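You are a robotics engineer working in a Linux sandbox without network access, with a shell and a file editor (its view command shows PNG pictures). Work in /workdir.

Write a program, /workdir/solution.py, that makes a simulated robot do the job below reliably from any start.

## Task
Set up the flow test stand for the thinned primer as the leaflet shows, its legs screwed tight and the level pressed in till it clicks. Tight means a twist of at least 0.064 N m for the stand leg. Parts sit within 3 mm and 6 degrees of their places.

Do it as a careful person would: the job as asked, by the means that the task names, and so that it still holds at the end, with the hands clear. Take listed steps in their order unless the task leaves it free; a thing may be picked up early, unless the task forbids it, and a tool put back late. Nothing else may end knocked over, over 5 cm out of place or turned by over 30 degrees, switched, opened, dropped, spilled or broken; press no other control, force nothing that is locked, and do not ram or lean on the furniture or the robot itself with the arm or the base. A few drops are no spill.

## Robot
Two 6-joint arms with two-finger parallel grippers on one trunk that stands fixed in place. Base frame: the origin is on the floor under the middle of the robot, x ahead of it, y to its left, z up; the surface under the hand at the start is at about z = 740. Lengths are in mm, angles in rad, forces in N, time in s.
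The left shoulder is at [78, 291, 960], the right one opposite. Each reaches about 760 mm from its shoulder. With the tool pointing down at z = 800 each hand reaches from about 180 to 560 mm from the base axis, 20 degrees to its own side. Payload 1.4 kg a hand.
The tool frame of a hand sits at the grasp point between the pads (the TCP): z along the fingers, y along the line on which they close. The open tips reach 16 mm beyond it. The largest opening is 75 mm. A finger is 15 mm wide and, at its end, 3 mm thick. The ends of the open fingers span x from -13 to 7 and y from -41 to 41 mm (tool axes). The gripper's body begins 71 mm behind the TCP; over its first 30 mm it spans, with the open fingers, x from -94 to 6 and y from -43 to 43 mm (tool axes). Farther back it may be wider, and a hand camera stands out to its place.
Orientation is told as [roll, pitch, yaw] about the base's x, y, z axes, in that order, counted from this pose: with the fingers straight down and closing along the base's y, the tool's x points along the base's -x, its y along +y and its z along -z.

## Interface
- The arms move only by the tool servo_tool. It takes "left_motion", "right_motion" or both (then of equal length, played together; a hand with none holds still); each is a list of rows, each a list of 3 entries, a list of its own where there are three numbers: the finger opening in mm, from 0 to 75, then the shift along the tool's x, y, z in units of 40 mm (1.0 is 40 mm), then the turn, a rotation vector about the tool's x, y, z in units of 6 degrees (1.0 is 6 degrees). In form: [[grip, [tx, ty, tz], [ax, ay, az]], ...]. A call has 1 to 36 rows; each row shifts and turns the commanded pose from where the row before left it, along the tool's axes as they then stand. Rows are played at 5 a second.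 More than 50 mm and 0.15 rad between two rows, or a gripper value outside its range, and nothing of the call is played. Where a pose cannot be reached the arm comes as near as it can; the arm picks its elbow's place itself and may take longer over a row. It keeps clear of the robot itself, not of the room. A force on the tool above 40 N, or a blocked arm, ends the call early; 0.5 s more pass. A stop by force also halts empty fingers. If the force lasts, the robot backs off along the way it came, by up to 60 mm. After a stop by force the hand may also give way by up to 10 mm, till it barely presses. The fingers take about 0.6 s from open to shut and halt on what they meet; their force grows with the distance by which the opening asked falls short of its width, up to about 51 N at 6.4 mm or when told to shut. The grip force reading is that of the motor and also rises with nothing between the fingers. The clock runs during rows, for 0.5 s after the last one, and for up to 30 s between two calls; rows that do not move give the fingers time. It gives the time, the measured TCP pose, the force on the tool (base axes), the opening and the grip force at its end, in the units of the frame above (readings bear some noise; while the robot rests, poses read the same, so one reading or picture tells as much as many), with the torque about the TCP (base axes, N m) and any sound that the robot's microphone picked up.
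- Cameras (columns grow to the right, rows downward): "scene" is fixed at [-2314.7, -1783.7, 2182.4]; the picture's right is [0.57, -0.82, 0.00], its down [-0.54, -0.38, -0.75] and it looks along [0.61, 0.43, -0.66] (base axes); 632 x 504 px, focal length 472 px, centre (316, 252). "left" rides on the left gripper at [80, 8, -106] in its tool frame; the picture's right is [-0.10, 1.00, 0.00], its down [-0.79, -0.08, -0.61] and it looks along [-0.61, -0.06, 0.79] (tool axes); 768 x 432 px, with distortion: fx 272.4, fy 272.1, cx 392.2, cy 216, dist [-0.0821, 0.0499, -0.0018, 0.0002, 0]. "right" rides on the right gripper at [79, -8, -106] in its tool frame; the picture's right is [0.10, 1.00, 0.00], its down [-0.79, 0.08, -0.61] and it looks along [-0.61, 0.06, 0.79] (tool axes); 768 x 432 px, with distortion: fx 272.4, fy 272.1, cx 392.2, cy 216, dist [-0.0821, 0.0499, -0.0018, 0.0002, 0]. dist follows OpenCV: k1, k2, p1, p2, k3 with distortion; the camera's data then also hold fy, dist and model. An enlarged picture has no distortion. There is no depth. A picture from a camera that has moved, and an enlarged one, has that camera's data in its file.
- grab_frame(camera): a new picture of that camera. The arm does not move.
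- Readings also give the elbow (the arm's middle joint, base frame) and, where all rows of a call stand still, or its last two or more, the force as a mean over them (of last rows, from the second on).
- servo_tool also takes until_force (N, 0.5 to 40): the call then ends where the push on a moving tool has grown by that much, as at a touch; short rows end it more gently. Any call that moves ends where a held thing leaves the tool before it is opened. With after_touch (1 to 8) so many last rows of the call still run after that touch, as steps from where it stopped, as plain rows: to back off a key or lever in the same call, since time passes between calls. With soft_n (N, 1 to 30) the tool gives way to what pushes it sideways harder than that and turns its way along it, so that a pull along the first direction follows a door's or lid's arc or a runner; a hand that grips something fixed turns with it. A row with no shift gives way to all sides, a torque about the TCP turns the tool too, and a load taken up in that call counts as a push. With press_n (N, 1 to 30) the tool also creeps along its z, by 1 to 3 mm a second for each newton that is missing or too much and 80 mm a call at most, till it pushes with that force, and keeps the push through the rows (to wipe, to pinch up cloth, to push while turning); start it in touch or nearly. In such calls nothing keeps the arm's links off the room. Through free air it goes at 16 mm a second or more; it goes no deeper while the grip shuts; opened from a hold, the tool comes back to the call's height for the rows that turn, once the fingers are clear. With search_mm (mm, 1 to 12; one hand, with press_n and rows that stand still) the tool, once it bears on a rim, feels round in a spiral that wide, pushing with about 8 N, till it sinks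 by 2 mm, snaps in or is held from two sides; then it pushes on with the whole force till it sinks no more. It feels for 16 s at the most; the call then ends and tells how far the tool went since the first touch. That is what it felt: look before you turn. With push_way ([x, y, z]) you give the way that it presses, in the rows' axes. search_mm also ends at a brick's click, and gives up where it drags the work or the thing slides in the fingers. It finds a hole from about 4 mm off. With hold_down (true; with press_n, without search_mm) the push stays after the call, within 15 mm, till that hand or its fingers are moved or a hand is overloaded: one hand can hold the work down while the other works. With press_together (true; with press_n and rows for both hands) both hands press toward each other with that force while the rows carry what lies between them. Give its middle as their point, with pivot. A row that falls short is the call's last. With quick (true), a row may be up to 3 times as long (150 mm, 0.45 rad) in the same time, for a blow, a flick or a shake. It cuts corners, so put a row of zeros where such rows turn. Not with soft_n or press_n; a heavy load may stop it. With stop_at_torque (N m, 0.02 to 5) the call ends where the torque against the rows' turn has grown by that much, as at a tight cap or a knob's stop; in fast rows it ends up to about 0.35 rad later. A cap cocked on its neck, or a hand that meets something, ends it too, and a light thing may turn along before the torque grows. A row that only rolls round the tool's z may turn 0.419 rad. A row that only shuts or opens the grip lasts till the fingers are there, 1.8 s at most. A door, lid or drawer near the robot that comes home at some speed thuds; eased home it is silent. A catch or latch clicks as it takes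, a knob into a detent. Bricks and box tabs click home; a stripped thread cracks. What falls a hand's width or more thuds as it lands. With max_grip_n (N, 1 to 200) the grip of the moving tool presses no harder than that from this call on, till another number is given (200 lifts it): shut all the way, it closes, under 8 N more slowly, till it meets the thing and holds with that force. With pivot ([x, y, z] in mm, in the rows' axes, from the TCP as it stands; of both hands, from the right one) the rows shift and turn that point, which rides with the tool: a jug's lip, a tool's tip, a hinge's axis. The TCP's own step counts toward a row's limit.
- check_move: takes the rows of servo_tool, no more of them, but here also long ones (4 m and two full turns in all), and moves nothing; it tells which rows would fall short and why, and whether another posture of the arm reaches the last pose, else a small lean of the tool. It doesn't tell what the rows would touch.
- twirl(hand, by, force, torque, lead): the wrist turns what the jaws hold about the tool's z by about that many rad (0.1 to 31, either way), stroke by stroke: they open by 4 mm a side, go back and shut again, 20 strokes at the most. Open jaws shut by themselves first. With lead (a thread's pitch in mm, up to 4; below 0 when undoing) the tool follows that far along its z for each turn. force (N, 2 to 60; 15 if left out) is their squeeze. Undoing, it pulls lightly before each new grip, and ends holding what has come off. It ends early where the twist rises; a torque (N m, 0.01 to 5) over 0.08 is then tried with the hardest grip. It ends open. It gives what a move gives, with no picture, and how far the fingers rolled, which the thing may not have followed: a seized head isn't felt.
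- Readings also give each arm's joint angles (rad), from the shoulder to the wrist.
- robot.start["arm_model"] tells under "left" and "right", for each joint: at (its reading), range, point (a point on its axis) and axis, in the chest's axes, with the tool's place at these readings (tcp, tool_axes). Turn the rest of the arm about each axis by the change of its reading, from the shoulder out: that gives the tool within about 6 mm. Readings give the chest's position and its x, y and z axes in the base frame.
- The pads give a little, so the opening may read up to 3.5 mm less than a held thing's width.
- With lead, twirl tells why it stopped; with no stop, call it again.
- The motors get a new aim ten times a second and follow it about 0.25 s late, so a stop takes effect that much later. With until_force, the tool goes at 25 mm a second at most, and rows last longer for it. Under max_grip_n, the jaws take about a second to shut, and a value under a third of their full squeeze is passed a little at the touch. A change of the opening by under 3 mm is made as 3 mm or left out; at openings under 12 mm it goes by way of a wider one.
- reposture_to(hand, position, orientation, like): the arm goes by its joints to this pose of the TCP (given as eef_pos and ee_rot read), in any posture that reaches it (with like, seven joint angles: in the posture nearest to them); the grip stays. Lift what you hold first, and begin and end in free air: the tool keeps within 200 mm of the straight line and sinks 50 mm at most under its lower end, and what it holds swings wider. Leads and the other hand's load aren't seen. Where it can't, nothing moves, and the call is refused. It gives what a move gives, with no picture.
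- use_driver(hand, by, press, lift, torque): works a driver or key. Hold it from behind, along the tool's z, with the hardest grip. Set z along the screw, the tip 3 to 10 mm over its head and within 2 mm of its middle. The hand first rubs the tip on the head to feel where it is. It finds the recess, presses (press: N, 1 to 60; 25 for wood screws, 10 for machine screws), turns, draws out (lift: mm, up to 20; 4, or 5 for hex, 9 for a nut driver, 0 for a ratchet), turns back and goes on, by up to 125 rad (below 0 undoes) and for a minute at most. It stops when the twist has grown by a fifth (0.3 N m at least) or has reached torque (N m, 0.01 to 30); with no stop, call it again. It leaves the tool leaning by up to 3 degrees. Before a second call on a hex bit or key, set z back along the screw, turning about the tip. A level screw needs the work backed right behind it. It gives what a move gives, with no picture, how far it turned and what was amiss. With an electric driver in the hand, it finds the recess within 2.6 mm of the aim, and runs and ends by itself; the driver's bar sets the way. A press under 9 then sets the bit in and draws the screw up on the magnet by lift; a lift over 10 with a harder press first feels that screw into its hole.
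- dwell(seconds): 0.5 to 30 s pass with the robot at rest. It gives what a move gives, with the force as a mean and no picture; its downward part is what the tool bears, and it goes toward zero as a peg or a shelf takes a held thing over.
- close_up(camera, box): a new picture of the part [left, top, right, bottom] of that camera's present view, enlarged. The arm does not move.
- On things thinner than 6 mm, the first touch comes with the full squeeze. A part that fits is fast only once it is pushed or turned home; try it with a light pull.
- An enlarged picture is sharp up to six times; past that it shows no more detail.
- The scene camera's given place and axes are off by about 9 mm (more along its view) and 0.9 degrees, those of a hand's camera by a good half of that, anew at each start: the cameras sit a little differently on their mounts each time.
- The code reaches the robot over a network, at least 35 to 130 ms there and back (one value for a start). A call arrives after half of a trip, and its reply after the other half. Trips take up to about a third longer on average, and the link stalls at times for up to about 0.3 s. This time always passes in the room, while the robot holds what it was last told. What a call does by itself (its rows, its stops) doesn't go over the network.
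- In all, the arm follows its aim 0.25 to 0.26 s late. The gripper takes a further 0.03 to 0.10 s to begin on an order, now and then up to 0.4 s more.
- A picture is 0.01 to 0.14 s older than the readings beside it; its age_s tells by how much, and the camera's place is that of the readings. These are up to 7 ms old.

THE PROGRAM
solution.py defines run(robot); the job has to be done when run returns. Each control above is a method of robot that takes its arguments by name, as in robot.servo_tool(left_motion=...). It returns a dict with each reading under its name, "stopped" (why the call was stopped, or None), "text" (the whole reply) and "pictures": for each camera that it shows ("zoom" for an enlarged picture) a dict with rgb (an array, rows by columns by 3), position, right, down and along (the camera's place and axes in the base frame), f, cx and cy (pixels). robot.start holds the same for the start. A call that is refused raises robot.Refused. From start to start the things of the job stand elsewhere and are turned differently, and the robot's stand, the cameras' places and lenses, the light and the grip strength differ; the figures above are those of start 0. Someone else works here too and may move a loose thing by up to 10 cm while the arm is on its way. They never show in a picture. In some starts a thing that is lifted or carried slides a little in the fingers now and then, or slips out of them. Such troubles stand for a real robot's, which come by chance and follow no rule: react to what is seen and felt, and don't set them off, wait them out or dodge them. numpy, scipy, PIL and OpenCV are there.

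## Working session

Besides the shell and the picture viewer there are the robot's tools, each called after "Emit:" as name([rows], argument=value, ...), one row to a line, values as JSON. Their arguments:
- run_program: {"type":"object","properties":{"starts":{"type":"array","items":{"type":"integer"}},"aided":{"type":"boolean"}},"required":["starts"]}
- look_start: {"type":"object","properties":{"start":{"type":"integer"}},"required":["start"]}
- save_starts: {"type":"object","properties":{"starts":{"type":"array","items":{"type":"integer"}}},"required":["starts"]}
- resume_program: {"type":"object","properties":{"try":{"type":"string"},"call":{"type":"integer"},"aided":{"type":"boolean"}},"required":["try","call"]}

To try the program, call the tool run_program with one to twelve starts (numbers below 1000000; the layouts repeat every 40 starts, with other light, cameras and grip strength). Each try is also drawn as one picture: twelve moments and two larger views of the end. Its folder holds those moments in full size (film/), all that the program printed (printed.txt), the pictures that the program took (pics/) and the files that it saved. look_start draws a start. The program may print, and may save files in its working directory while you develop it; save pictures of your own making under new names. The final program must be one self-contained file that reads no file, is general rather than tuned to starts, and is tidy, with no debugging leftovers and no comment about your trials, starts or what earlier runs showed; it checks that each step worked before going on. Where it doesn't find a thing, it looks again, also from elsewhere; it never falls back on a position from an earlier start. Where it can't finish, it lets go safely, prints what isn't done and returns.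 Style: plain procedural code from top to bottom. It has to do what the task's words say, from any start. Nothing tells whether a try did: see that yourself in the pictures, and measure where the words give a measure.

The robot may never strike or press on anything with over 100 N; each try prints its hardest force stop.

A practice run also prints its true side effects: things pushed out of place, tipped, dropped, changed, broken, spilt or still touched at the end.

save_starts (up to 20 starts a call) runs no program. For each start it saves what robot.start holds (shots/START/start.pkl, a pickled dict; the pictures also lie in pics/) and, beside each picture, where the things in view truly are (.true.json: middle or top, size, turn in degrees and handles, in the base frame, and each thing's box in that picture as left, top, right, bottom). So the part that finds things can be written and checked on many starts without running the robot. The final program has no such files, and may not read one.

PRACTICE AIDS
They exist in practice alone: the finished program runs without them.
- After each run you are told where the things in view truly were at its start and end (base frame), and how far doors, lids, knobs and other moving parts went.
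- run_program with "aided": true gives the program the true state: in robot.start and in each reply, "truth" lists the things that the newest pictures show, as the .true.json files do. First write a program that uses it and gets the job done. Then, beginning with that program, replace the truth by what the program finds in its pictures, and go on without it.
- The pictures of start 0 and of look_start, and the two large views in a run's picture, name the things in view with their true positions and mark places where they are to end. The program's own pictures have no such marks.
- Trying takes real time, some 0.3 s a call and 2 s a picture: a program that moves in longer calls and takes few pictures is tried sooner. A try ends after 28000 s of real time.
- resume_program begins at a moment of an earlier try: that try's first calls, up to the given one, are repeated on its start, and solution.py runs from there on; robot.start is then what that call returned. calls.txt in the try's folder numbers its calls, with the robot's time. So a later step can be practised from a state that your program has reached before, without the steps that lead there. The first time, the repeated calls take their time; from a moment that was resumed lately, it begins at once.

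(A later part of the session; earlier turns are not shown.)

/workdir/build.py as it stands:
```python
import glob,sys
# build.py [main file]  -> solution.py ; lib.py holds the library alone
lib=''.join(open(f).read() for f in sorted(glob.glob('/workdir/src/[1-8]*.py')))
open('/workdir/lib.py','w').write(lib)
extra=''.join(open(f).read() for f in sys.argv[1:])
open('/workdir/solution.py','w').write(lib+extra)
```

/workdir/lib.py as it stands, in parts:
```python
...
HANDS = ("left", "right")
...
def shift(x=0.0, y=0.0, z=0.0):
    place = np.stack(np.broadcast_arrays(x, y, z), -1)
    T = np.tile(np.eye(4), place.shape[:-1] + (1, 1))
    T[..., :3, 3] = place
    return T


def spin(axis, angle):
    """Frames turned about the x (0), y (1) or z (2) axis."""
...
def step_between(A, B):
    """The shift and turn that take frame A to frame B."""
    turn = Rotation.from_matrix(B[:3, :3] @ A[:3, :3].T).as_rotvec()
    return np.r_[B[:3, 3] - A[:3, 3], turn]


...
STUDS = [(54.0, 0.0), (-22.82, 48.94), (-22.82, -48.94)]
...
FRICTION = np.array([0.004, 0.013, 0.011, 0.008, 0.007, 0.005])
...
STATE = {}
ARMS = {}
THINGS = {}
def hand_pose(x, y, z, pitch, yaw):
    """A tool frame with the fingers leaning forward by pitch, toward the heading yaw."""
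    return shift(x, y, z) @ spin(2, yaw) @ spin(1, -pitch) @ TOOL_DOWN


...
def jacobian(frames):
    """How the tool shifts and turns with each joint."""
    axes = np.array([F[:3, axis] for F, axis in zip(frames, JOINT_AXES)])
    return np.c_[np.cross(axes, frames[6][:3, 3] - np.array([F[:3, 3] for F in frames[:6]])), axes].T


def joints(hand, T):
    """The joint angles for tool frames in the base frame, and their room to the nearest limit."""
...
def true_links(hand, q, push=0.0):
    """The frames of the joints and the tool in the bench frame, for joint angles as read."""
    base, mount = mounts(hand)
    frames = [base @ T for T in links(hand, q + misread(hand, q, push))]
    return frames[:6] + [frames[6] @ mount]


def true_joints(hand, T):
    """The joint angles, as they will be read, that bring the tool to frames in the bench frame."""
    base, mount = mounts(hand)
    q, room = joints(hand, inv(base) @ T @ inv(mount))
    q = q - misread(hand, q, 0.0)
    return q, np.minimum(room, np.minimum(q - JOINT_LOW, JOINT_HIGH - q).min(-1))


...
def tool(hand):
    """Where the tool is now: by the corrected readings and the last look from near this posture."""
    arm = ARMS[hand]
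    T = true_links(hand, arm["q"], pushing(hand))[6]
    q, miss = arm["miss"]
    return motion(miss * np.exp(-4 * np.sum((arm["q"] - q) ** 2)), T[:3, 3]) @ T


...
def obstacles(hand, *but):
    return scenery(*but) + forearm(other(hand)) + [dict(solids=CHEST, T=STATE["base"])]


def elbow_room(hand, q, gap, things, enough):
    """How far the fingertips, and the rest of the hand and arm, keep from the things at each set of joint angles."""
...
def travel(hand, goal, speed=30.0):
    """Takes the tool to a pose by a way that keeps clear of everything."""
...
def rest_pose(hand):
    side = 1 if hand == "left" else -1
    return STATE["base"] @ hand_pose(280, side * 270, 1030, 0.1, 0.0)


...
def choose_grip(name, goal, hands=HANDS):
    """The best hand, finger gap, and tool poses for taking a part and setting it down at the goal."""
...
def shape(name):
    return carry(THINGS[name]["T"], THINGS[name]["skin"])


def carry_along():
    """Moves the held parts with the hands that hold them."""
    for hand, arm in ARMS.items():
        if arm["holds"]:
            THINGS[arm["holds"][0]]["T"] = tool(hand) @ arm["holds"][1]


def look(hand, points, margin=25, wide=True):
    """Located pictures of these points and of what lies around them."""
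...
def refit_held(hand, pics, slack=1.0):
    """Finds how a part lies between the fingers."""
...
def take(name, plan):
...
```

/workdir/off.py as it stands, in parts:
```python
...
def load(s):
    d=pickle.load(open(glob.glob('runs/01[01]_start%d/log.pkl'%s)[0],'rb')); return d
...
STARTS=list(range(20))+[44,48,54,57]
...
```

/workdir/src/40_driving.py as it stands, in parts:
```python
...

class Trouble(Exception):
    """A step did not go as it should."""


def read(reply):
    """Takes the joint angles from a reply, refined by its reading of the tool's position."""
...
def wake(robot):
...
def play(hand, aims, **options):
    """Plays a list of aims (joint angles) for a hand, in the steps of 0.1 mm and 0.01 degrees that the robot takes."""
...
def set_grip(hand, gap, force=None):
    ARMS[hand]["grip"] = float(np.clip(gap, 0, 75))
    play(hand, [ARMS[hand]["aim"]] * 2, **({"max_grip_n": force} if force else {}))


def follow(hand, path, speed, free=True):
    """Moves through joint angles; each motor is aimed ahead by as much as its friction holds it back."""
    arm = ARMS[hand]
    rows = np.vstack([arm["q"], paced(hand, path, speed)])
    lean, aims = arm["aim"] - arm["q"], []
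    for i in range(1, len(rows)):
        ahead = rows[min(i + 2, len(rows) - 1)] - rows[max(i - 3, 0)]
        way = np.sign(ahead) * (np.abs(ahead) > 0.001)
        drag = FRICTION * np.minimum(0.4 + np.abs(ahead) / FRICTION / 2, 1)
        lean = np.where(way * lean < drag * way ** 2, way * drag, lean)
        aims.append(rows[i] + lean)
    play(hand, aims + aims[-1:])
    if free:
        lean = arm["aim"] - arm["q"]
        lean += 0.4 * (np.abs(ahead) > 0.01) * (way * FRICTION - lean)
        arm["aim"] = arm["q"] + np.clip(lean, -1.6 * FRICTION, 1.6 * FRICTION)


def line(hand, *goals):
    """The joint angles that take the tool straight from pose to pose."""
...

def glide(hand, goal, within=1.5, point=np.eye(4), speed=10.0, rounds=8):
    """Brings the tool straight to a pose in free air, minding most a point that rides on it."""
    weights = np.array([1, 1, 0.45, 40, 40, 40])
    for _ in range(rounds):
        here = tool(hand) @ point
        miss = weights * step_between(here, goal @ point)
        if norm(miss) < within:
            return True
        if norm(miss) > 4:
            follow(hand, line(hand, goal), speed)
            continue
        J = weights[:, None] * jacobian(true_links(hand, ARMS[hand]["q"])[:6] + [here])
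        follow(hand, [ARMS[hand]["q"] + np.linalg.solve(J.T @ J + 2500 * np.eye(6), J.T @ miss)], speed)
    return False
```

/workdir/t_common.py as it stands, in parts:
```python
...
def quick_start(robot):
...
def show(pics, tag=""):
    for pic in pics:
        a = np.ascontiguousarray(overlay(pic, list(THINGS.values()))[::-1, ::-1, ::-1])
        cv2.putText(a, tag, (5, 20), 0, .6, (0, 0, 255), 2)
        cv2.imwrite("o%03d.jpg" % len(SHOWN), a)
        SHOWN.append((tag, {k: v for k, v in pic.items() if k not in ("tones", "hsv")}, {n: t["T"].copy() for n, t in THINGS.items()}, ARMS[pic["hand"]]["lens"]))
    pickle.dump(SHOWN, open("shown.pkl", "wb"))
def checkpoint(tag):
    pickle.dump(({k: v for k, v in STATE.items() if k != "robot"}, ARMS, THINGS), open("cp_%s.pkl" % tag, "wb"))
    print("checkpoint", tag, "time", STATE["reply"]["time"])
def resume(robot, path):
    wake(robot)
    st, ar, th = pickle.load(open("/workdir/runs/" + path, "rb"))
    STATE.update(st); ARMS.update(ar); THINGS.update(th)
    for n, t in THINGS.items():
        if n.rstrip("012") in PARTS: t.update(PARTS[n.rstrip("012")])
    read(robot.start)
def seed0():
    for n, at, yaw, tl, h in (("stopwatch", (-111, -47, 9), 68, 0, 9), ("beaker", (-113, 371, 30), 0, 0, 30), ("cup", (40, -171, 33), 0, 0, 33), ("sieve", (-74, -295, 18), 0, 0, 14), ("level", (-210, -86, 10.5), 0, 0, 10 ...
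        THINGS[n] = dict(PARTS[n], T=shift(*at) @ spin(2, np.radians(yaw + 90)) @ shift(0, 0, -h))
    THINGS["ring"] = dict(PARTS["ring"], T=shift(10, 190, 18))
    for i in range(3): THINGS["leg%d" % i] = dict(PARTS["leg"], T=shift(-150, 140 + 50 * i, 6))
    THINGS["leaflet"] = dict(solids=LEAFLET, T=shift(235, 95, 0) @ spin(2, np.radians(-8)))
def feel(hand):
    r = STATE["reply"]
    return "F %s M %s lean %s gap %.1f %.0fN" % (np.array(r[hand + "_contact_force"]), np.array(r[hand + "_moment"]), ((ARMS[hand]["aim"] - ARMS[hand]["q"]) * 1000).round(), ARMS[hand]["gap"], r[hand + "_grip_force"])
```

View /workdir/v/a.png

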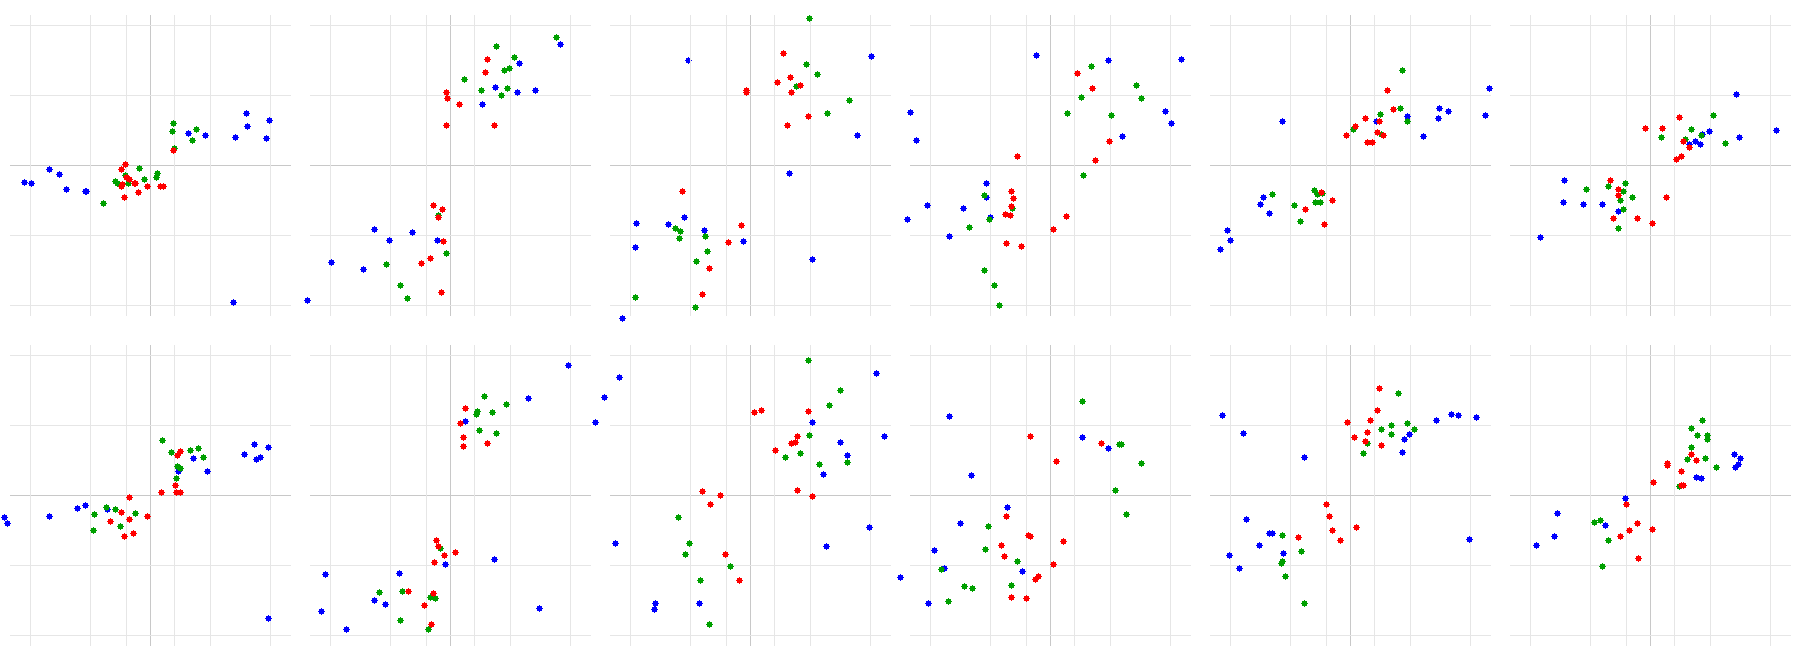

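```bash
cd /workdir && cat > tmp_a.py <<'E'
from off import *
np.set_printoptions(formatter={'float':lambda v:'%5.1f'%v})
D=pickle.load(open('runs/025_start0/D.pkl','rb'))
for blk in (D[1:42],):
    for size,q0,a0,q1,a1,q,e in blk:
        want=(q1-q0)*1000; dq=(q-q0)*1000; lean=(a1-q)*1000
        print('%4.1f'%size,want,'got',dq-want,'lean-f',lean-np.sign(want)*FRICTION*1000)
E
python3 tmp_a.py
```

```text
30.0 [-66.3 -53.7  73.9 -22.4 127.0 -14.9] got [ -3.5   1.7   6.9  -5.3   0.1  -1.1] lean-f [  3.4  -1.9  -6.8   5.4   0.0  -0.6]
30.0 [-28.0  34.7  -4.6 -23.8   4.2  24.7] got [ -0.1  -1.5   4.3  -0.5   0.7   0.3] lean-f [  0.2   1.4   0.1   0.5  -0.8  -0.2]
30.0 [ 21.3  27.4 -91.3  99.6 -49.6 -89.4] got [ -0.3   3.9   0.8   2.2  -2.4   5.4] lean-f [  0.2  -2.6  -0.7  -2.1   2.3  -5.4]
30.0 [-108.0 -97.9 175.2 -141.8  57.1 -46.8] got [ -1.6   0.9   3.4  -0.2  -1.0  -5.1] lean-f [  1.5  -0.9  -3.4   0.2   1.0  -0.3]
30.0 [ 93.4 398.0 -679.3 375.1  67.1 110.8] got [  0.2  -2.0  -0.0   1.7   0.4   0.0] lean-f [ -0.1   1.9   0.3  -1.8   0.6  -0.0]
30.0 [-53.8 -333.6 573.8 -396.4 -45.5  12.5] got [ -2.7   6.9  -4.9   5.6  -0.0   1.7] lean-f [  2.6  -6.7   4.6  -5.5   0.1  -1.7]
30.0 [ 50.2  48.8 -86.5  92.5 -54.9   8.8] got [  0.1   2.4  -2.6   0.4  -1.3   2.1] lean-f [ -0.1  -2.4   2.6  -0.3   1.3  -2.1]
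30.0 [101.2 -23.1   3.8  30.8 -106.3  54.9] got [ -2.2  -2.2   7.1  -6.8   2.3   1.1] lean-f [  2.3   2.2 -12.2   7.0  -2.4  -1.1]
30.0 [-96.9  14.0 -43.3 -50.1 139.9 -48.3] got [ -1.4   0.2  -2.5  -1.8  -4.0  -2.7] lean-f [  1.3  -2.0   2.5   1.8   4.0   2.7]
30.0 [ 68.3 -36.2 184.1 -101.3 -122.0  18.4] got [ -3.3  -3.7   7.5  -2.2   5.0   0.6] lean-f [  3.4   3.7  -7.5   2.2  -5.0  -0.6]
30.0 [  7.1  88.3 -124.2 128.0  35.2  15.8] got [  2.9  -4.2  10.9  -7.2   2.8   2.2] lean-f [  0.5   4.2 -10.9   7.1  -2.9  -2.1]
30.0 [-48.0 -146.8 107.8 -24.6  53.8  57.2] got [ -0.5   6.5  -4.8  -3.2   0.3  -5.2] lean-f [  0.5  -6.3   4.5   3.3  -0.4   5.1]
30.0 [-28.4   0.2 -13.4 -72.2  23.1 -31.5] got [ -0.3  -9.8  -0.8   1.8   0.0   0.6] lean-f [  0.2 -22.7   1.7  -2.1  -0.0  -0.6]
 8.0 [ 12.2  15.2 -13.2   3.9  -5.8   1.8] got [  0.5   3.1   1.0  -1.9  -1.6  -0.9] lean-f [ -0.5  -3.1  -1.4  -0.6   2.8  -1.1]
 8.0 [ 16.3  21.0 -35.2  25.5 -38.8  37.2] got [ -1.0   2.0  -3.3   1.0  -2.8   1.9] lean-f [  1.1  -2.1   2.0  -1.0   2.7  -1.9]
 8.0 [ -5.8  -2.1  33.2 -37.1  19.0 -11.1] got [ -1.3   1.1  -1.9   6.9  -1.1   4.1] lean-f [  1.4   5.7   1.9  -7.0   1.0  -4.0]
 8.0 [  3.2 -21.5  13.1  -0.9  -4.3  29.9] got [  0.9   4.2   1.6  -8.8  -1.0  -2.0] lean-f [ -1.7  -4.2   0.3   1.8   3.0   2.1]
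 8.0 [  5.9  31.2 -34.4   1.9   7.2  -4.5] got [ -2.0  -2.5  -0.5   5.8  -0.9  -0.4] lean-f [  2.0   2.4   0.5  -9.5   0.3   1.2]
 8.0 [ -6.5  -4.9  25.3 -30.4  22.0  -6.0] got [ -1.7   4.8  -3.0   8.9   1.0  -0.0] lean-f [  1.7   0.3   3.4  -9.1  -0.7  -0.1]
 8.0 [  0.9  83.5 -99.0  55.0 -20.0   7.5] got [ -1.7  -5.4   8.1  -3.5  -1.3   1.5] lean-f [ -4.5   5.3  -7.9   3.4   1.2  -1.4]
 8.0 [ -0.8 -29.4  66.4 -45.8   1.5 -10.1] got [  1.2   1.3   1.7   0.9  -1.4  -1.9] lean-f [  2.2  -1.2  -1.8  -0.9  -2.0   1.9]
 8.0 [  4.5 -17.3  34.6 -29.0 -17.8  12.1] got [ -1.0   4.9  -9.9  11.3   1.0  -0.1] lean-f [  0.7  -6.1   9.9 -12.1  -1.0   0.1]
 8.0 [-16.7  25.5 -22.7   8.9  25.5  -3.1] got [  1.4  -0.9   3.2  -2.2  -6.6   1.1] lean-f [ -1.4   0.7  -2.8   1.6   6.5   0.4]
 8.0 [ -0.5  17.9 -26.8  15.9  -6.3  17.2] got [ -2.7  -3.1   6.1  -4.0  -2.4   0.8] lean-f [  1.3   3.9  -9.3   6.0   3.4  -0.8]
 8.0 [  0.4  16.7  -3.5 -25.6   5.6 -26.5] got [ -0.6   3.6 -10.5  -0.1   1.3  -1.5] lean-f [ -6.1   0.5   0.8   0.2  -2.7   1.5]
 8.0 [ -2.6   0.2  38.5 -26.5  -7.2  -3.1] got [ -1.4   1.2   3.7  -3.6  -1.1  -1.0] lean-f [  2.5  -0.8  -3.7   3.7   1.7   2.4]
 8.0 [  0.5   5.3 -32.1  59.2  -5.7  -6.5] got [ -0.2   1.6  -1.4  -1.6  -0.2   1.5] lean-f [ -5.3  -2.4   1.6   1.5   1.6  -1.4]
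 2.5 [ -1.6  -2.2   4.1  -1.7   1.7  -1.9] got [  0.1   1.3  -4.2   3.6   0.5   1.9] lean-f [  1.4   5.5  -0.6   0.6  -3.8  -3.4]
 2.5 [  0.8  -9.8  19.5 -10.1  -3.0  -8.3] got [  0.5   4.0   3.9  -0.6   0.8  -0.8] lean-f [ -7.1  -1.0  -4.1   0.8   1.9  -2.7]
 2.5 [ -1.0  11.0 -15.1  15.4   6.3   8.7] got [ -0.6  -2.5   3.5  -2.7  -0.2   2.3] lean-f [  1.4   0.3  -3.8   2.9  -0.8  -2.4]
 2.5 [ -2.1  -1.7  13.0 -12.7   5.6  -6.3] got [ -0.7  -0.1  -1.6  -1.0   2.1  -0.7] lean-f [  1.9   7.2   1.5   0.9  -2.8   0.6]
 2.5 [ -3.1  13.2 -23.2  10.5  -6.8  -8.1] got [ -2.4  -3.4   7.8  -5.3   2.3  -2.8] lean-f [  3.4   2.1  -7.5   5.1  -1.6   2.8]
 2.5 [ -5.1   4.0 -17.4  14.5  13.3  -0.8] got [  0.7   9.5 -14.6   9.7  -3.8   2.6] lean-f [ -0.6  -7.4   7.2  -4.6   3.6   0.3]
 2.5 [ -4.1  -0.0   8.7  -7.6  10.4   2.6] got [ -1.5  -0.0  -3.3  -2.9   2.7   2.4] lean-f [  0.9  18.6   0.9   4.2   1.0  -4.2]
 2.5 [  0.0   2.8  -3.0  -2.2  -4.5   4.2] got [ -0.1  -2.9   2.5  -5.3  -1.2   2.9] lean-f [ -7.0  -3.5   2.4   9.3   3.1  -3.8]
 2.5 [ -1.8  -1.1   4.3  -4.1   3.6  -4.4] got [  0.9   0.7  -4.4   4.2  -1.9   3.3] lean-f [  0.0   6.7  -0.4  -1.2  -0.4  -2.6]
 2.5 [ -1.5  -4.1  12.9 -15.4   3.2  -2.9] got [ -2.3   3.9  -5.2   2.1   1.9  -4.1] lean-f [  2.3   2.1   4.9  -3.3  -2.4   1.5]
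 2.5 [ -4.3  -5.2   7.0  -2.6  -0.4   6.4] got [ -0.9   2.6   5.2  -6.4   0.3   1.6] lean-f [  1.2  -0.4  -0.6   3.3  11.3  -1.6]
 2.5 [  0.4   2.8   5.0  -8.9   1.6   7.8] got [  0.3  -2.1   4.8  -1.6  -1.4  -1.7] lean-f [ -7.0  -4.4  -5.3   2.0  -1.5   1.8]
 2.5 [  2.9   1.7  -6.5   7.7 -13.2  -0.5] got [  0.9  -1.8   3.3   6.6  -0.5   1.6] lean-f [ -1.9  -2.6  -0.1  -7.4   0.6  10.1]
 2.5 [ -1.8  -8.9  17.7  -9.3   2.7  -0.2] got [ -2.5   8.4  -0.1   3.6   0.9   0.1] lean-f [  4.0  -5.2   0.3  -3.6  -3.8  10.2]
```

```bash
cd /workdir && cat > t_land.py <<'E'

def run(robot):
    wake(robot)
    hand = "left"
    arm = ARMS[hand]
    np.set_printoptions(formatter={'float':lambda v:'%5.1f'%v})
    q0 = joints(hand, hand_pose(480, 50, 950, 0.5, -0.5))[0]
    follow(hand, [q0], 30, False)
    u = np.array([1, 1, 1, 1, 1, 1]) * 0.001
    for name, marks in (("4 rows", [-30, -20, -10, 0]), ("eased", [-30, -20, -12, -7, -4, -2, -1, 0]), ("one", [0]), ("4+still", [-30, -20, -10, 0, 0, 0, 0, 0])):
        L = []
        for k in range(8):
            play(hand, [q0 - 40 * u, q0 - 50 * u, q0 - 40 * u])
            play(hand, [q0 + m * u for m in marks])
            L.append((arm["aim"] - arm["q"]) * 1000)
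        print(name, np.mean(L, 0), np.std(L, 0), np.array(L)[:, 2])
    for n in (1, 12):
        play(hand, [q0 - 40 * u, q0 - 50 * u, q0 - 40 * u])
        play(hand, [q0 + m * u for m in (-30, -20, -10, 0)])
        for k in range(8):
            read(robot.servo_tool(left_motion=[[75, [0, 0.0025 * (-1) ** (i + k * n), 0], [0, 0, 0]] for i in range(n)]))
            print(n, (arm["aim"] - arm["q"]) * 1000)
E
python3 build.py t_common.py t_land.py
```

```text
(no output)
```

Emit:
run_program(starts=[0])

```text
start 0: the program ran to its end; ended at 128 s after 85 calls; force stops 0; side effects: none; picture: runs/026_start0/film.png
truly, at the start (base frame, mm): catch beaker middle [367.0, 371.0, 770.0], turned -125.0 degrees; cup ring middle [490.0, 190.0, 763.0], turned -90.0 degrees; flow cup middle [520.0, -171.0, 773.0], turned 72.0 degrees; paint sieve middle [406.0, -295.0, 758.0], turned 61.0 degrees; stopwatch middle [369.0, -47.0, 749.0], turned 68.0 degrees; stand leg middle [330.0, 240.0, 808.0], turned -90.0 degrees; stand leg middle [330.0, 190.0, 808.0], turned -90.0 degrees; stand leg middle [330.0, 140.0, 808.0], turned -90.0 degrees; bubble level middle [270.0, -86.0, 750.0], turned 101.0 degrees; air cap middle [400.0, -455.0, 767.0], turned -90.0 degrees; nozzle seal middle [325.0, -460.0, 757.0], turned -90.0 degrees
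truly, at the end (base frame, mm): catch beaker middle [367.0, 371.0, 770.0], turned -125.0 degrees; cup ring middle [490.0, 190.0, 763.0], turned -90.0 degrees; flow cup middle [520.0, -171.0, 773.0], turned 72.0 degrees; paint sieve middle [406.0, -295.0, 758.0], turned 61.0 degrees; stopwatch middle [369.0, -47.0, 749.0], turned 68.0 degrees; stand leg middle [330.0, 240.0, 808.0], turned -90.0 degrees; stand leg middle [330.0, 190.0, 808.0], turned -90.0 degrees; stand leg middle [330.0, 140.0, 808.0], turned -90.0 degrees; bubble level middle [270.0, -86.0, 750.0], turned 101.0 degrees; leaflet middle [715.0, 95.0, 873.0], turned -98.0 degrees; air cap middle [400.0, -455.0, 767.0], turned -90.0 degrees; nozzle seal middle [325.0, -460.0, 757.0], turned -90.0 degrees
4 rows [  4.8  13.6   6.3   8.7   9.2   3.8] [  1.8   2.5   5.5   3.4   2.7   2.6] [  8.1   1.8  10.6   8.3   8.4   8.7  -6.6  11.2]
eased [  4.1  12.7   1.2   6.1   7.9   3.3] [  1.1   3.2   5.2   4.1   2.1   1.7] [  5.7  -2.4   3.8   2.9  -8.2   9.4  -2.8   1.6]
one [  4.1  17.0  13.0   6.5   9.1   3.4] [  4.0   4.1   5.5   5.7   3.1   4.2] [ 18.2   9.3   9.0  15.9   3.1  11.5  21.7  15.0]
4+still [  5.0  12.9   7.0   8.6   8.6   4.5] [  1.5   5.8   9.2   5.4   2.4   1.6] [  8.7   9.9   1.4  23.3  14.0  -4.3  -6.7   9.6]
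1 [  4.3  11.5   4.6  16.2   7.1   2.5]
1 [  4.5  11.4   4.5  16.2   7.2   2.5]
1 [  3.8  11.1   4.3  14.1   7.0   2.5]
1 [  4.5  11.1   4.3  12.2   7.2   2.5]
1 [  4.5  10.9   4.2  12.2   7.2   2.5]
1 [  4.5  10.8   4.2  12.2   7.2   2.5]
1 [  4.5  10.9   4.0  12.0   7.2   2.5]
1 [  4.5  10.8   4.0  12.0   7.2   2.5]
12 [  2.7  10.0   8.2   3.6   9.2   4.6]
12 [  2.5   9.3   5.0   3.7   9.2   4.6]
12 [  2.3   9.1   4.8   3.6   9.1   4.6]
12 [  2.3   8.8   4.7   1.6   9.1   4.6]
12 [  2.3   9.3   3.3   2.0   9.1   4.6]
12 [  2.1   9.1   3.2   2.0   9.1   4.6]
12 [  1.3   8.8   3.0   2.0   9.4   4.7]
12 [  1.9   7.0   3.3   2.1   9.0   4.5]
```

```bash
cd /workdir && cat > tmp_a.py <<'E'
from off import *
np.set_printoptions(formatter={'float':lambda v:'%5.1f'%v})
for s in STARTS[:14]:
    d=load(s); L=d['log']
    print(s, *[np.array(l['reply'][l['hand']+'_contact_force']) for l in L[2:9]])
E
python3 tmp_a.py; cat runs/021_start0/printed.txt | tail -22; cat runs/021_start0/calls.txt | awk '{printf "%s:%s:%s ", $1,$2,substr($4,1,5)}'
```

```text
0 [ -0.2   1.2  -0.6] [ -0.9   0.8  -0.4] [  1.5  -1.1   0.1] [  0.8   1.0   0.6] [  0.5  -0.5   0.5] [  1.3   1.6   0.7] [ -2.7   1.8   0.2]
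1 [  0.9  -0.9   0.0] [ -1.3  -0.3   0.1] [  1.2  -0.1   0.2] [  1.2   0.8   0.8] [  0.3   0.1   0.3] [  1.5   0.2   0.7] [ -1.1   1.0  -0.7]
2 [  0.6  -0.5  -0.5] [ -0.6  -0.1  -0.8] [  1.3  -0.9  -0.3] [  0.4   0.1   1.3] [  1.3  -0.1   0.7] [  1.4  -0.4   1.3] [ -1.4   0.4  -0.5]
3 [ -0.5   1.1   0.0] [ -0.9   0.3  -0.1] [  0.9   0.5   0.4] [  0.3   0.8   0.6] [  1.0  -0.4   0.7] [  1.0   0.5   0.9] [ -1.0   0.6  -1.4]
4 [ -0.1   0.0   0.5] [ -0.9  -0.1  -0.3] [  1.2  -0.7   0.8] [  0.4   0.9   1.4] [  0.6  -0.1   0.1] [  1.0   0.4   0.1] [ -0.6   0.2  -0.7]
5 [ -0.6   0.4  -0.8] [ -0.8  -0.8  -0.7] [  1.1   0.0   0.9] [  0.4   0.4   0.9] [  0.9   0.1   0.1] [  0.9  -0.1   0.3] [ -0.3   0.5  -0.4]
6 [ -1.0  -0.1  -1.6] [ -0.7  -0.8   0.0] [  0.5  -0.5   0.0] [  0.2  -0.2   0.3] [  0.9  -0.5   0.1] [  0.8   0.5   0.4] [ -1.4  -0.2  -1.8]
7 [  0.4   0.9  -0.3] [ -0.8  -0.2  -0.6] [  1.0  -0.5   0.5] [  1.1   0.4   0.6] [  1.0  -0.1   0.0] [  1.3   0.1   1.2] [ -0.5   0.0  -0.8]
8 [  0.3   1.0  -1.6] [  0.3   0.8   0.0] [  0.4  -0.8   0.7] [  0.0   0.5  -0.1] [  1.9  -0.1   0.7] [  0.6   0.4   0.9] [ -1.8   0.1  -0.4]
9 [ -0.5   0.6  -0.6] [ -0.4  -1.7  -0.7] [  0.8   0.0   0.5] [  1.7   0.5   0.6] [  1.4   0.0  -0.7] [  1.2   0.7   0.2] [ -1.1   0.8  -0.5]
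10 [  0.7  -0.2   0.2] [ -0.1   0.2  -0.1] [  1.6  -0.6   0.1] [  0.7  -0.5   0.5] [  0.7  -0.4   0.1] [ -0.5  -0.6   0.8] [ -1.2   0.7  -0.8]
11 [ -1.2  -0.4  -0.9] [ -0.8  -0.5   0.1] [  0.5  -0.2   0.0] [  0.3  -1.0   0.4] [  0.8  -0.1   0.5] [  0.5   0.4   0.6] [ -1.8   0.9  -0.8]
12 [  0.2   0.1  -0.2] [  0.0  -0.1   0.3] [  1.6  -0.6   1.0] [  0.5  -0.3   0.7] [  0.8  -0.4   0.5] [  0.9   0.7   0.1] [ -1.4   0.5  -0.6]
13 [ -0.7   0.3  -1.4] [ -1.8  -0.9  -0.3] [  0.8  -0.6   0.4] [  0.7   1.2   0.4] [  0.7  -0.7  -0.3] [ -0.2   0.6  -0.1] [ -0.2   0.5  -0.3]
leg0 seen 0.634586 [-149.96  139.98    6.  ]
leg0 gap 17.1 28.4 [-0.48  0.09 -1.08  0.    0.    0.  ]
{'hand': 'left', 'width': 18, 'gap': 34, 'grip': array([[-0.87,  0.  ,  0.5 , -4.46],
       [ 0.  ,  1.  ,  0.  ,  0.  ],
       [-0.5 ,  0.  , -0.87, 99.73],
       [ 0.  ,  0.  ,  0.  ,  1.  ]]), 'put': array([[ -0.75,   0.5 ,   0.43,  50.13],
       [  0.43,   0.87,  -0.25,   2.23],
       [ -0.5 ,   0.  ,  -0.87, 111.73],
       [  0.  ,   0.  ,   0.  ,   1.  ]]), 'merit': np.float64(10.829261871146496)} [[ -0.75   0.5    0.43  50.5 ]
 [  0.43   0.87  -0.25   1.9 ]
 [ -0.5   -0.    -0.86 157.81]
 [  0.     0.     0.     1.  ]] (array([-0.57,  0.86,  0.96,  0.77,  0.02,  0.  ]), np.float64(0.45031669311913936))
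checkpoint held time 34.1
0.6336942 [ 0.52 -0.17  0.37  0.05  0.71 -0.02] [51.95  2.56 35.96] [0.5  0.34 0.22 0.   0.   0.01]
0.61483085 [ 0.5  -0.28  0.33  0.11  0.73 -0.06] [54.18  0.41 25.71] [0.5  0.34 0.2  0.   0.   0.01]
True
checkpoint over time 56.6
12 [54.04  0.65 26.21] F [-1.4 -0.2 -1.2] M [ 0.03 -0.01  0.02] lean [ -5.  18. -16.  15.   4.  -4.] gap 17.1 29N None
10 [56.91 -2.01 23.51] F [-0.6 -0.3 -0.4] M [-0.03  0.01 -0.01] lean [ -4.  17. -12.   1.   5.  -6.] gap 17.1 27N None
8 [57.76 -2.6  24.07] F [0.7 1.5 5.2] M [ 0.09  0.11 -0.02] lean [-4. 18. 16.  3.  4. -5.] gap 17.1 28N None
0.6107666 [57.47 -1.86 23.84]
checkpoint down time 61.8
1:2.2:servo 2:4.3:servo 3:4.4:close 4:6.1:servo 5:6.1:close 6:6.2:close 7:8.0:servo 8:8.1:close 9:11.4:servo 10:11.5:close 11:14.0:servo 12:14.0:close 13:16.1:servo 14:18.1:servo 15:19.9:servo 16:22.7:servo 17:22.8:close 18:22.9:close 19:25.3:servo 20:27.2:servo 21:28.2:servo 22:29.2:servo 23:30.2:servo 24:31.7:servo 25:34.1:servo 26:37.8:servo 27:39.6:servo 28:40.5:servo 29:41.5:servo 30:43.1:servo 31:44.6:servo 32:45.6:servo 33:46.6:servo 34:47.6:servo 35:47.6:close 36:47.7:close 37:49.8:servo 38:50.8:servo 39:51.7:servo 40:52.7:servo 41:53.7:servo 42:54.6:servo 43:55.6:servo 44:56.6:servo 45:56.6:close 46:56.7:close 47:58.6:servo 48:60.2:servo 49:61.8:servo 50:61.9:close 51:61.9:close 
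```

```bash
cd /workdir && python3 - <<'E'
s=open('src/40_driving.py').read()
a=s.index("def glide(")
s=s[:a]+'''def nudge(hand, goal, point, free=True):
    """One move toward a pose, minding most a point that rides on the tool; tells how far off the tool was."""
    here = tool(hand) @ point
    miss = WEIGHTS * step_between(here, goal @ point)
    if norm(miss) > 5:
        return follow(hand, line(hand, goal), 8.0, free)
    J = WEIGHTS[:, None] * jacobian(true_links(hand, ARMS[hand]["q"])[:6] + [here])
    follow(hand, [ARMS[hand]["q"] + np.linalg.solve(J.T @ J + 2500 * np.eye(6), J.T @ miss)], 8.0, free)


def glide(hand, goal, within=1.5, point=np.eye(4), rounds=8):
    """Brings the tool straight to a pose in free air."""
    for _ in range(rounds):
        if norm(WEIGHTS * step_between(tool(hand) @ point, goal @ point)) < within:
            break
        nudge(hand, goal, point)
'''
s=s.replace("class Trouble","WEIGHTS = np.array([1, 1, 0.45, 40, 40, 40])\n\n\nclass Trouble")
s=s.replace("lean += 0.4 * (np","lean += 0.2 * (np")
open('src/40_driving.py','w').write(s)
s=open('t_common.py').read()
s+='''
MOVES = []
_play = play
def play(hand, aims, **options):
    _play(hand, aims, **options)
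    r = STATE["reply"]
    MOVES.append((hand, ARMS[hand]["q"].copy(), ARMS[hand]["aim"].copy(), np.r_[r[hand + "_contact_force"], r[hand + "_moment"]], r["time"]))
def dump():
    pickle.dump(MOVES, open("moves.pkl", "wb"))
'''
open('t_common.py','w').write(s)
E
cat > t_leg.py <<'E'

def run(robot):
    quick_start(robot)
    seed0()
    for hand in HANDS: travel(hand, rest_pose(hand))
    goal = shift(*STUDS[0], 12)
    plan = choose_grip("leg0", goal)
    hand = plan["hand"]
    take("leg0", plan)
    g0 = ARMS[hand]["holds"][1].copy()
    put = plan["put"] @ g0
    put = goal @ spin(2, np.arctan2(put[1, 0], put[0, 0]) + 0.6)
    at = lambda up, turn=0: shift(0, 0, up) @ put @ spin(2, turn) @ inv(ARMS[hand]["holds"][1])
    travel(hand, at(45))
    for up in (25, 16):
        glide(hand, at(up), 0.8, ARMS[hand]["holds"][1])
        carry_along()
        pics = look(hand, np.vstack([shape("leg0"), goal[:3, 3]]))
        print(refit_held(hand, pics), step_between(g0, ARMS[hand]["holds"][1]) * [1, 1, 1, 57, 57, 57], THINGS["leg0"]["T"][:3, 3], np.sqrt(np.diag(THINGS["leg0"]["doubt"])))
    show(pics, "up %d" % up)
    glide(hand, at(14), 0.6, ARMS[hand]["holds"][1])
    checkpoint("over")
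    for k in range(20):
        carry_along()
        z = THINGS["leg0"]["T"][2, 3] - 12
        nudge(hand, at(z - 1.5), ARMS[hand]["holds"][1], False)
        carry_along()
        print(k, THINGS["leg0"]["T"][:3, 3], feel(hand), STATE["reply"].get("sound"))
        if STATE["reply"][hand + "_contact_force"][2] > 4: break
    pics = look(hand, np.vstack([shape("leg0"), goal[:3, 3]]))
    print(refit_held(hand, pics), THINGS["leg0"]["T"][:3, 3]); show(pics, "down")
    checkpoint("down")
    dump()
E
python3 build.py t_common.py t_leg.py
```

```text
(no output)
```

Emit:
run_program(starts=[0])

```text
start 0: the program ran to its end; ended at 91 s after 78 calls; force stops 0; side effects: flow leg3 is still touched; picture: runs/027_start0/film.png
truly, at the start (base frame, mm): catch beaker middle [367.0, 371.0, 770.0], turned -125.0 degrees; cup ring middle [490.0, 190.0, 763.0], turned -90.0 degrees; flow cup middle [520.0, -171.0, 773.0], turned 72.0 degrees; paint sieve middle [406.0, -295.0, 758.0], turned 61.0 degrees; stopwatch middle [369.0, -47.0, 749.0], turned 68.0 degrees; stand leg middle [330.0, 240.0, 808.0], turned -90.0 degrees; stand leg middle [330.0, 190.0, 808.0], turned -90.0 degrees; stand leg middle [330.0, 140.0, 808.0], turned -90.0 degrees; bubble level middle [270.0, -86.0, 750.0], turned 101.0 degrees; air cap middle [400.0, -455.0, 767.0], turned -90.0 degrees; nozzle seal middle [325.0, -460.0, 757.0], turned -90.0 degrees
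truly, at the end (base frame, mm): catch beaker middle [367.0, 371.0, 770.0], turned -125.0 degrees; cup ring middle [490.0, 190.0, 763.0], turned -90.0 degrees; flow cup middle [520.0, -171.0, 773.0], turned 72.0 degrees; paint sieve middle [406.0, -295.0, 758.0], turned 61.0 degrees; stopwatch middle [369.0, -47.0, 749.0], turned 68.0 degrees; stand leg middle [330.0, 240.0, 808.0], turned -90.0 degrees; stand leg middle [330.0, 190.0, 808.0], turned -90.0 degrees; stand leg middle [534.0, 0.0, 817.0], turned -80.0 degrees; bubble level middle [270.0, -86.0, 750.0], turned 101.0 degrees; leaflet middle [715.0, 95.0, 873.0], turned -98.0 degrees; nozzle seal middle [325.0, -460.0, 757.0], turned -90.0 degrees; air cap middle [400.0, -455.0, 767.0], turned -90.0 degrees; valve stem middle [325.0, -530.0, 773.0], turned -90.0 degrees; air filter middle [485.0, -475.0, 767.0], turned -90.0 degrees; air baffle middle [400.0, -525.0, 752.0], turned -90.0 degrees; valve spring middle [325.0, -595.0, 764.0], turned -90.0 degrees
0.43] [53.28  3.18 33.18] [0.6  0.09 0.19 0.   0.01 0.01]
0.6167338 [ 0.21  2.37  0.89 -0.01  0.54 -0.32] [54.42  2.03 26.98] [0.6  0.1  0.18 0.   0.01 0.01]
checkpoint over time 71.1
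0 [53.97 -1.05 25.24] F [-0.8  1.9 -1.3] M [-0.02 -0.03 -0.05] lean [  1.   8.   2. -10.   3.   3.] gap 17.1 27N None
1 [54.44 -0.64 25.32] F [-0.1  1.2 -0.7] M [ 0.    0.01 -0.02] lean [  1.  10.   2. -11.   4.   4.] gap 17.1 27N None
2 [54.86 -0.04 25.17] F [-0.4  1.1 -0.3] M [-0.01  0.04  0.03] lean [ -0.  12.   4. -11.   5.   5.] gap 17.1 28N None
3 [54.64 -0.2  24.4 ] F [-0.6 -0.2  0.1] M [0.04 0.02 0.03] lean [ -2.  13.   4. -10.   5.   6.] gap 17.1 27N None
4 [55.57 -2.46 23.76] F [-0.6  1.3  0. ] M [-0.06 -0.02 -0.02] lean [-1. 13.  5. -4.  5.  7.] gap 17.1 28N None
5 [56.64 -1.27 23.77] F [-0.7  1.5  1. ] M [0.   0.01 0.01] lean [ 0. 11. 12.  6.  6.  8.] gap 17.1 27N None
6 [56.08 -2.09 23.92] F [-1.   1.8  1.3] M [-0.05 -0.04 -0.06] lean [-1. 11. 16. 10.  7. 10.] gap 17.1 27N None
7 [55.66 -2.74 24.17] F [ 1.2 -1.4  3.7] M [0.02 0.06 0.01] lean [ 0. 12. 20. 15.  7. 11.] gap 17.1 28N None
8 [56.26 -0.7  23.63] F [-1.   0.1  1.7] M [-0.11 -0.03  0.02] lean [ 1. 19.  9. 29.  8. 11.] gap 17.1 27N None
9 [53.84  1.65 22.66] F [-2.4  1.3 -0.1] M [-0.07 -0.07 -0.01] lean [-3. 19. 11. 24.  8.  8.] gap 17.1 28N None
10 [54.39  1.23 16.74] F [-1.8  0.1 -1.3] M [0.01 0.01 0.02] lean [-3.  6.  4. -5.  4. -3.] gap 17.1 28N None
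11 [54.29  0.5  16.13] F [ 0.1  0.1 -0.4] M [ 0.04  0.   -0.01] lean [-4.  8.  4. -6. -3. -3.] gap 17.1 27N None
12 [53.59 -0.47 16.29] F [ 0.4 -0.4 -0.8] M [ 0.02 -0.03  0.  ] lean [-3. 11.  4. -8. -4. -5.] gap 17.1 28N None
13 [55.92  1.19 14.9 ] F [-0.3  0.2 -0.2] M [-0.08 -0.07  0.  ] lean [-3. 10.  5. -5. -2. -4.] gap 17.1 27N None
14 [54.96 -0.02 15.06] F [-0.2  0.5  1.7] M [-0.05 -0.01 -0.04] lean [-4. 12.  8. -7. -2. -3.] gap 17.1 27N None
15 [54.93 -0.69 15.  ] F [0.4 0.4 3.7] M [-0.1   0.05  0.  ] lean [-4. 14.  9. -6. -2. -2.] gap 17.1 28N None
16 [54.71 -0.35 14.93] F [-2.3  1.5  1.9] M [-0.17 -0.05 -0.06] lean [-5. 15. 11. -7. -1. -2.] gap 17.1 27N None
17 [54.64 -0.53 14.93] F [-2.   1.4  2.5] M [-0.16 -0.02  0.01] lean [-5. 17. 12. -7. -0. -1.] gap 17.1 27N None
18 [54.91 -0.7  14.98] F [ 0.3 -0.4  3.5] M [-0.12 -0.06  0.  ] lean [-5. 18. 14. -6.  0. -1.] gap 17.1 28N None
19 [54.53 -0.49 14.67] F [-1.8  2.5  2.3] M [-0.11 -0.06 -0.01] lean [-6. 19. 17. -7.  1. -0.] gap 17.1 28N None
0.59486264 [54.69  0.02 14.85]
checkpoint down time 90.5
```

```bash
cd /workdir && cat > t_scr.py <<'E'

def truly(hand, name):
    r = STATE["robot"].grab_frame(camera=hand)
    return [(t["centre"], t["yaw"], t["tilt"], t.get("foot_top_z")) for t in r["truth"] if t["name"] == name and t["centre"][0] > 400]

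def run(robot):
    resume(robot, "027_start0/cp_down.pkl")
    hand = "left"
    arm = ARMS[hand]
    axis = shift(*STUDS[0], 0)
    T0 = tool(hand)
    turn = lambda T, a: axis @ spin(2, a) @ inv(axis) @ T
    A = np.radians(np.arange(-180, 181, 10))
    q, room = true_joints(hand, turn(T0, A))
    tips, body = elbow_room(hand, q, 30, obstacles(hand, "leg0"), (10, 20))
    print(np.degrees(A)[(room > 0.05) & (body > 5)])
    good = A[(room > 0.1) & (body > 8)]
    hi, lo = good.max(), good.min()
    r = STATE["robot"].grab_frame(camera=hand); print(r["truth"][0] if r["truth"] else r.keys())
    print(truly(hand, "stand leg"))
    now = 0
    arm["holds"] = None
    for stroke in range(12):
        for part in range(4):
            to = now + (lo - now) / (4 - part)
            z = tool(hand)[2, 3] - T0[2, 3]
            follow(hand, line(hand, *[shift(0, 0, z - 0.5) @ turn(T0, a) for a in np.linspace(now, to, 5)[1:]]), 15, False)
            now = to
            print(stroke, "%.0f z %.1f" % (np.degrees(now), tool(hand)[2, 3] - T0[2, 3]), feel(hand), STATE["reply"].get("sound"))
        print(truly(hand, "stand leg"))
        checkpoint("s%d" % stroke)
        set_grip(hand, 32)
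        follow(hand, line(hand, *[turn(T0, a) for a in np.linspace(now, hi, 20)[1:]]), 25)
        now = hi
        glide(hand, turn(T0, hi))
        set_grip(hand, 0, 20)
        if stroke >= 7: break
    dump()
E
python3 build.py t_common.py t_scr.py; tail -2 runs/027_start0/calls.txt
```

```text
77 90.5 s close_up
78 90.6 s close_up
```

Emit:
resume_program(try="027_start0", call=78, aided=true)

```text
start 0: the program ran to its end; ended at 287 s after 97 calls; force stops 0; side effects: flow leg3 is still touched; picture: runs/028_start0/film.png
truly, at the start (base frame, mm): catch beaker middle [367.0, 371.0, 770.0], turned -125.0 degrees; cup ring middle [490.0, 190.0, 763.0], turned -90.0 degrees; flow cup middle [520.0, -171.0, 773.0], turned 72.0 degrees; paint sieve middle [406.0, -295.0, 758.0], turned 61.0 degrees; stopwatch middle [369.0, -47.0, 749.0], turned 68.0 degrees; stand leg middle [330.0, 240.0, 808.0], turned -90.0 degrees; stand leg middle [330.0, 190.0, 808.0], turned -90.0 degrees; stand leg middle [330.0, 140.0, 808.0], turned -90.0 degrees; bubble level middle [270.0, -86.0, 750.0], turned 101.0 degrees; air cap middle [400.0, -455.0, 767.0], turned -90.0 degrees; nozzle seal middle [325.0, -460.0, 757.0], turned -90.0 degrees
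truly, at the end (base frame, mm): catch beaker middle [367.0, 371.0, 770.0], turned -125.0 degrees; cup ring middle [490.0, 190.0, 763.0], turned -90.0 degrees; flow cup middle [520.0, -171.0, 773.0], turned 72.0 degrees; paint sieve middle [406.0, -295.0, 758.0], turned 61.0 degrees; stopwatch middle [369.0, -47.0, 749.0], turned 68.0 degrees; stand leg middle [330.0, 240.0, 808.0], turned -90.0 degrees; stand leg middle [330.0, 190.0, 808.0], turned -90.0 degrees; stand leg middle [534.0, 0.0, 815.0], turned -65.0 degrees; bubble level middle [270.0, -86.0, 750.0], turned 101.0 degrees; leaflet middle [715.0, 95.0, 873.0], turned -98.0 degrees; nozzle seal middle [325.0, -460.0, 757.0], turned -90.0 degrees; air cap middle [400.0, -455.0, 767.0], turned -90.0 degrees; valve stem middle [325.0, -530.0, 773.0], turned -90.0 degrees; air filter middle [485.0, -475.0, 767.0], turned -90.0 degrees; air baffle middle [400.0, -525.0, 752.0], turned -90.0 degrees; valve spring middle [325.0, -595.0, 764.0], turned -90.0 degrees
 F [ 2.8 -0.9  1.5] M [ 0.05 -0.07  0.04] lean [  0.  -8.   5.  -1. -10.   8.] gap 17.2 19N None
3 -35 z -0.0 F [0.6 0.8 1.1] M [-0.11 -0.09  0.03] lean [  2. -13.  11.  -5. -10.  11.] gap 17.2 20N None
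3 -58 z -0.2 F [-1.8  1.2  0.3] M [0.   0.   0.02] lean [  4.  17. -20.  18. -11.  16.] gap 17.2 20N None
3 -80 z -0.4 F [-2.8  1.2 -0.8] M [-0.05 -0.09  0.  ] lean [  4.  12. -10.  10.  -7.  14.] gap 17.2 20N None
[([534.0, 0.0, 816.0], -67.0, 0, [754.0, 878.0])]
checkpoint s3 time 181.9
4 -12 z 0.3 F [ 2.7 -0.3  0.5] M [-0.02 -0.09  0.02] lean [  1. -17.  20.  -7. -21.  10.] gap 17.1 19N None
4 -35 z 0.2 F [ 0.  -0.9  0.7] M [-0.05  0.    0.01] lean [  3. -17.  18.   9. -20.  10.] gap 17.1 18N None
4 -58 z -0.5 F [-0.8  0.4 -1.7] M [0.04 0.07 0.02] lean [  4.  12. -15.  26. -14.  13.] gap 17.1 18N None
4 -80 z -0.6 F [-1.3  0.1  0.1] M [-0.11  0.02 -0.01] lean [  6.  16. -23.  38.  -4.   9.] gap 17.1 19N None
[([534.0, 0.0, 816.0], -157.0, 0, [754.0, 878.0])]
checkpoint s4 time 202.8
5 -12 z 1.7 F [-0.6  1.1 -0.5] M [-0.01 -0.09  0.03] lean [ -0. -14.  12.  -4. -11.  10.] gap 17.2 19N None
5 -35 z 1.6 F [ 1.7 -0.5 -0.5] M [-0.01 -0.05  0.04] lean [  1. -13.   9.   1.  -8.   9.] gap 17.2 19N None
5 -58 z 1.4 F [-2.4  1.   0.5] M [-0.03  0.    0.02] lean [ 4.  6.  0.  4. -6.  9.] gap 17.2 19N None
5 -80 z 1.3 F [-2.7  0.9 -0.1] M [-0.08 -0.07  0.  ] lean [ 6.  8. -1.  6. -7. 15.] gap 17.2 19N None
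[([534.0, 0.0, 816.0], 113.0, 0, [754.0, 878.0])]
checkpoint s5 time 224.6
6 -12 z -0.3 F [-0.6  1.3  0.3] M [-0.08 -0.11  0.02] lean [  2. -18.  23. -23. -13.  14.] gap 17.3 19N None
6 -35 z -0.4 F [ 1.3 -0.6 -0.1] M [-0.04  0.09  0.  ] lean [  3.  -8.   7. -13. -12.  10.] gap 17.3 20N None
6 -58 z -0.8 F [-2.9  1.2  0.9] M [-0.06 -0.06  0.02] lean [  3.   4.   8. -15. -13.  13.] gap 17.3 20N None
6 -80 z -1.0 F [-2.1  0.4  0.4] M [ 0.03 -0.03  0.04] lean [ 2. 12. -8.  0. -9.  9.] gap 17.3 20N None
[([534.0, 0.0, 815.0], 24.0, 0, [753.0, 877.0])]
checkpoint s6 time 250.9
7 -12 z 1.7 F [ 2.3 -1.4 -0.6] M [-0.06 -0.08  0.02] lean [  2. -23.  17. -15. -11.  12.] gap 17.2 20N None
7 -35 z 1.5 F [ 1.3 -0.7 -0.3] M [ 0.   -0.01  0.01] lean [  3. -21.  14. -14. -14.  13.] gap 17.2 20N None
7 -58 z 1.0 F [ 0.1 -0.1  0.5] M [0.03 0.04 0.03] lean [  5.  11.  -8.   3. -14.  13.] gap 17.2 20N None
7 -80 z 0.7 F [-1.8  1.   0.5] M [0.06 0.04 0.06] lean [  4.  17. -19.  12. -10.  12.] gap 17.2 20N None
[([534.0, 0.0, 815.0], -65.0, 0, [753.0, 877.0])]
checkpoint s7 time 276.4
```

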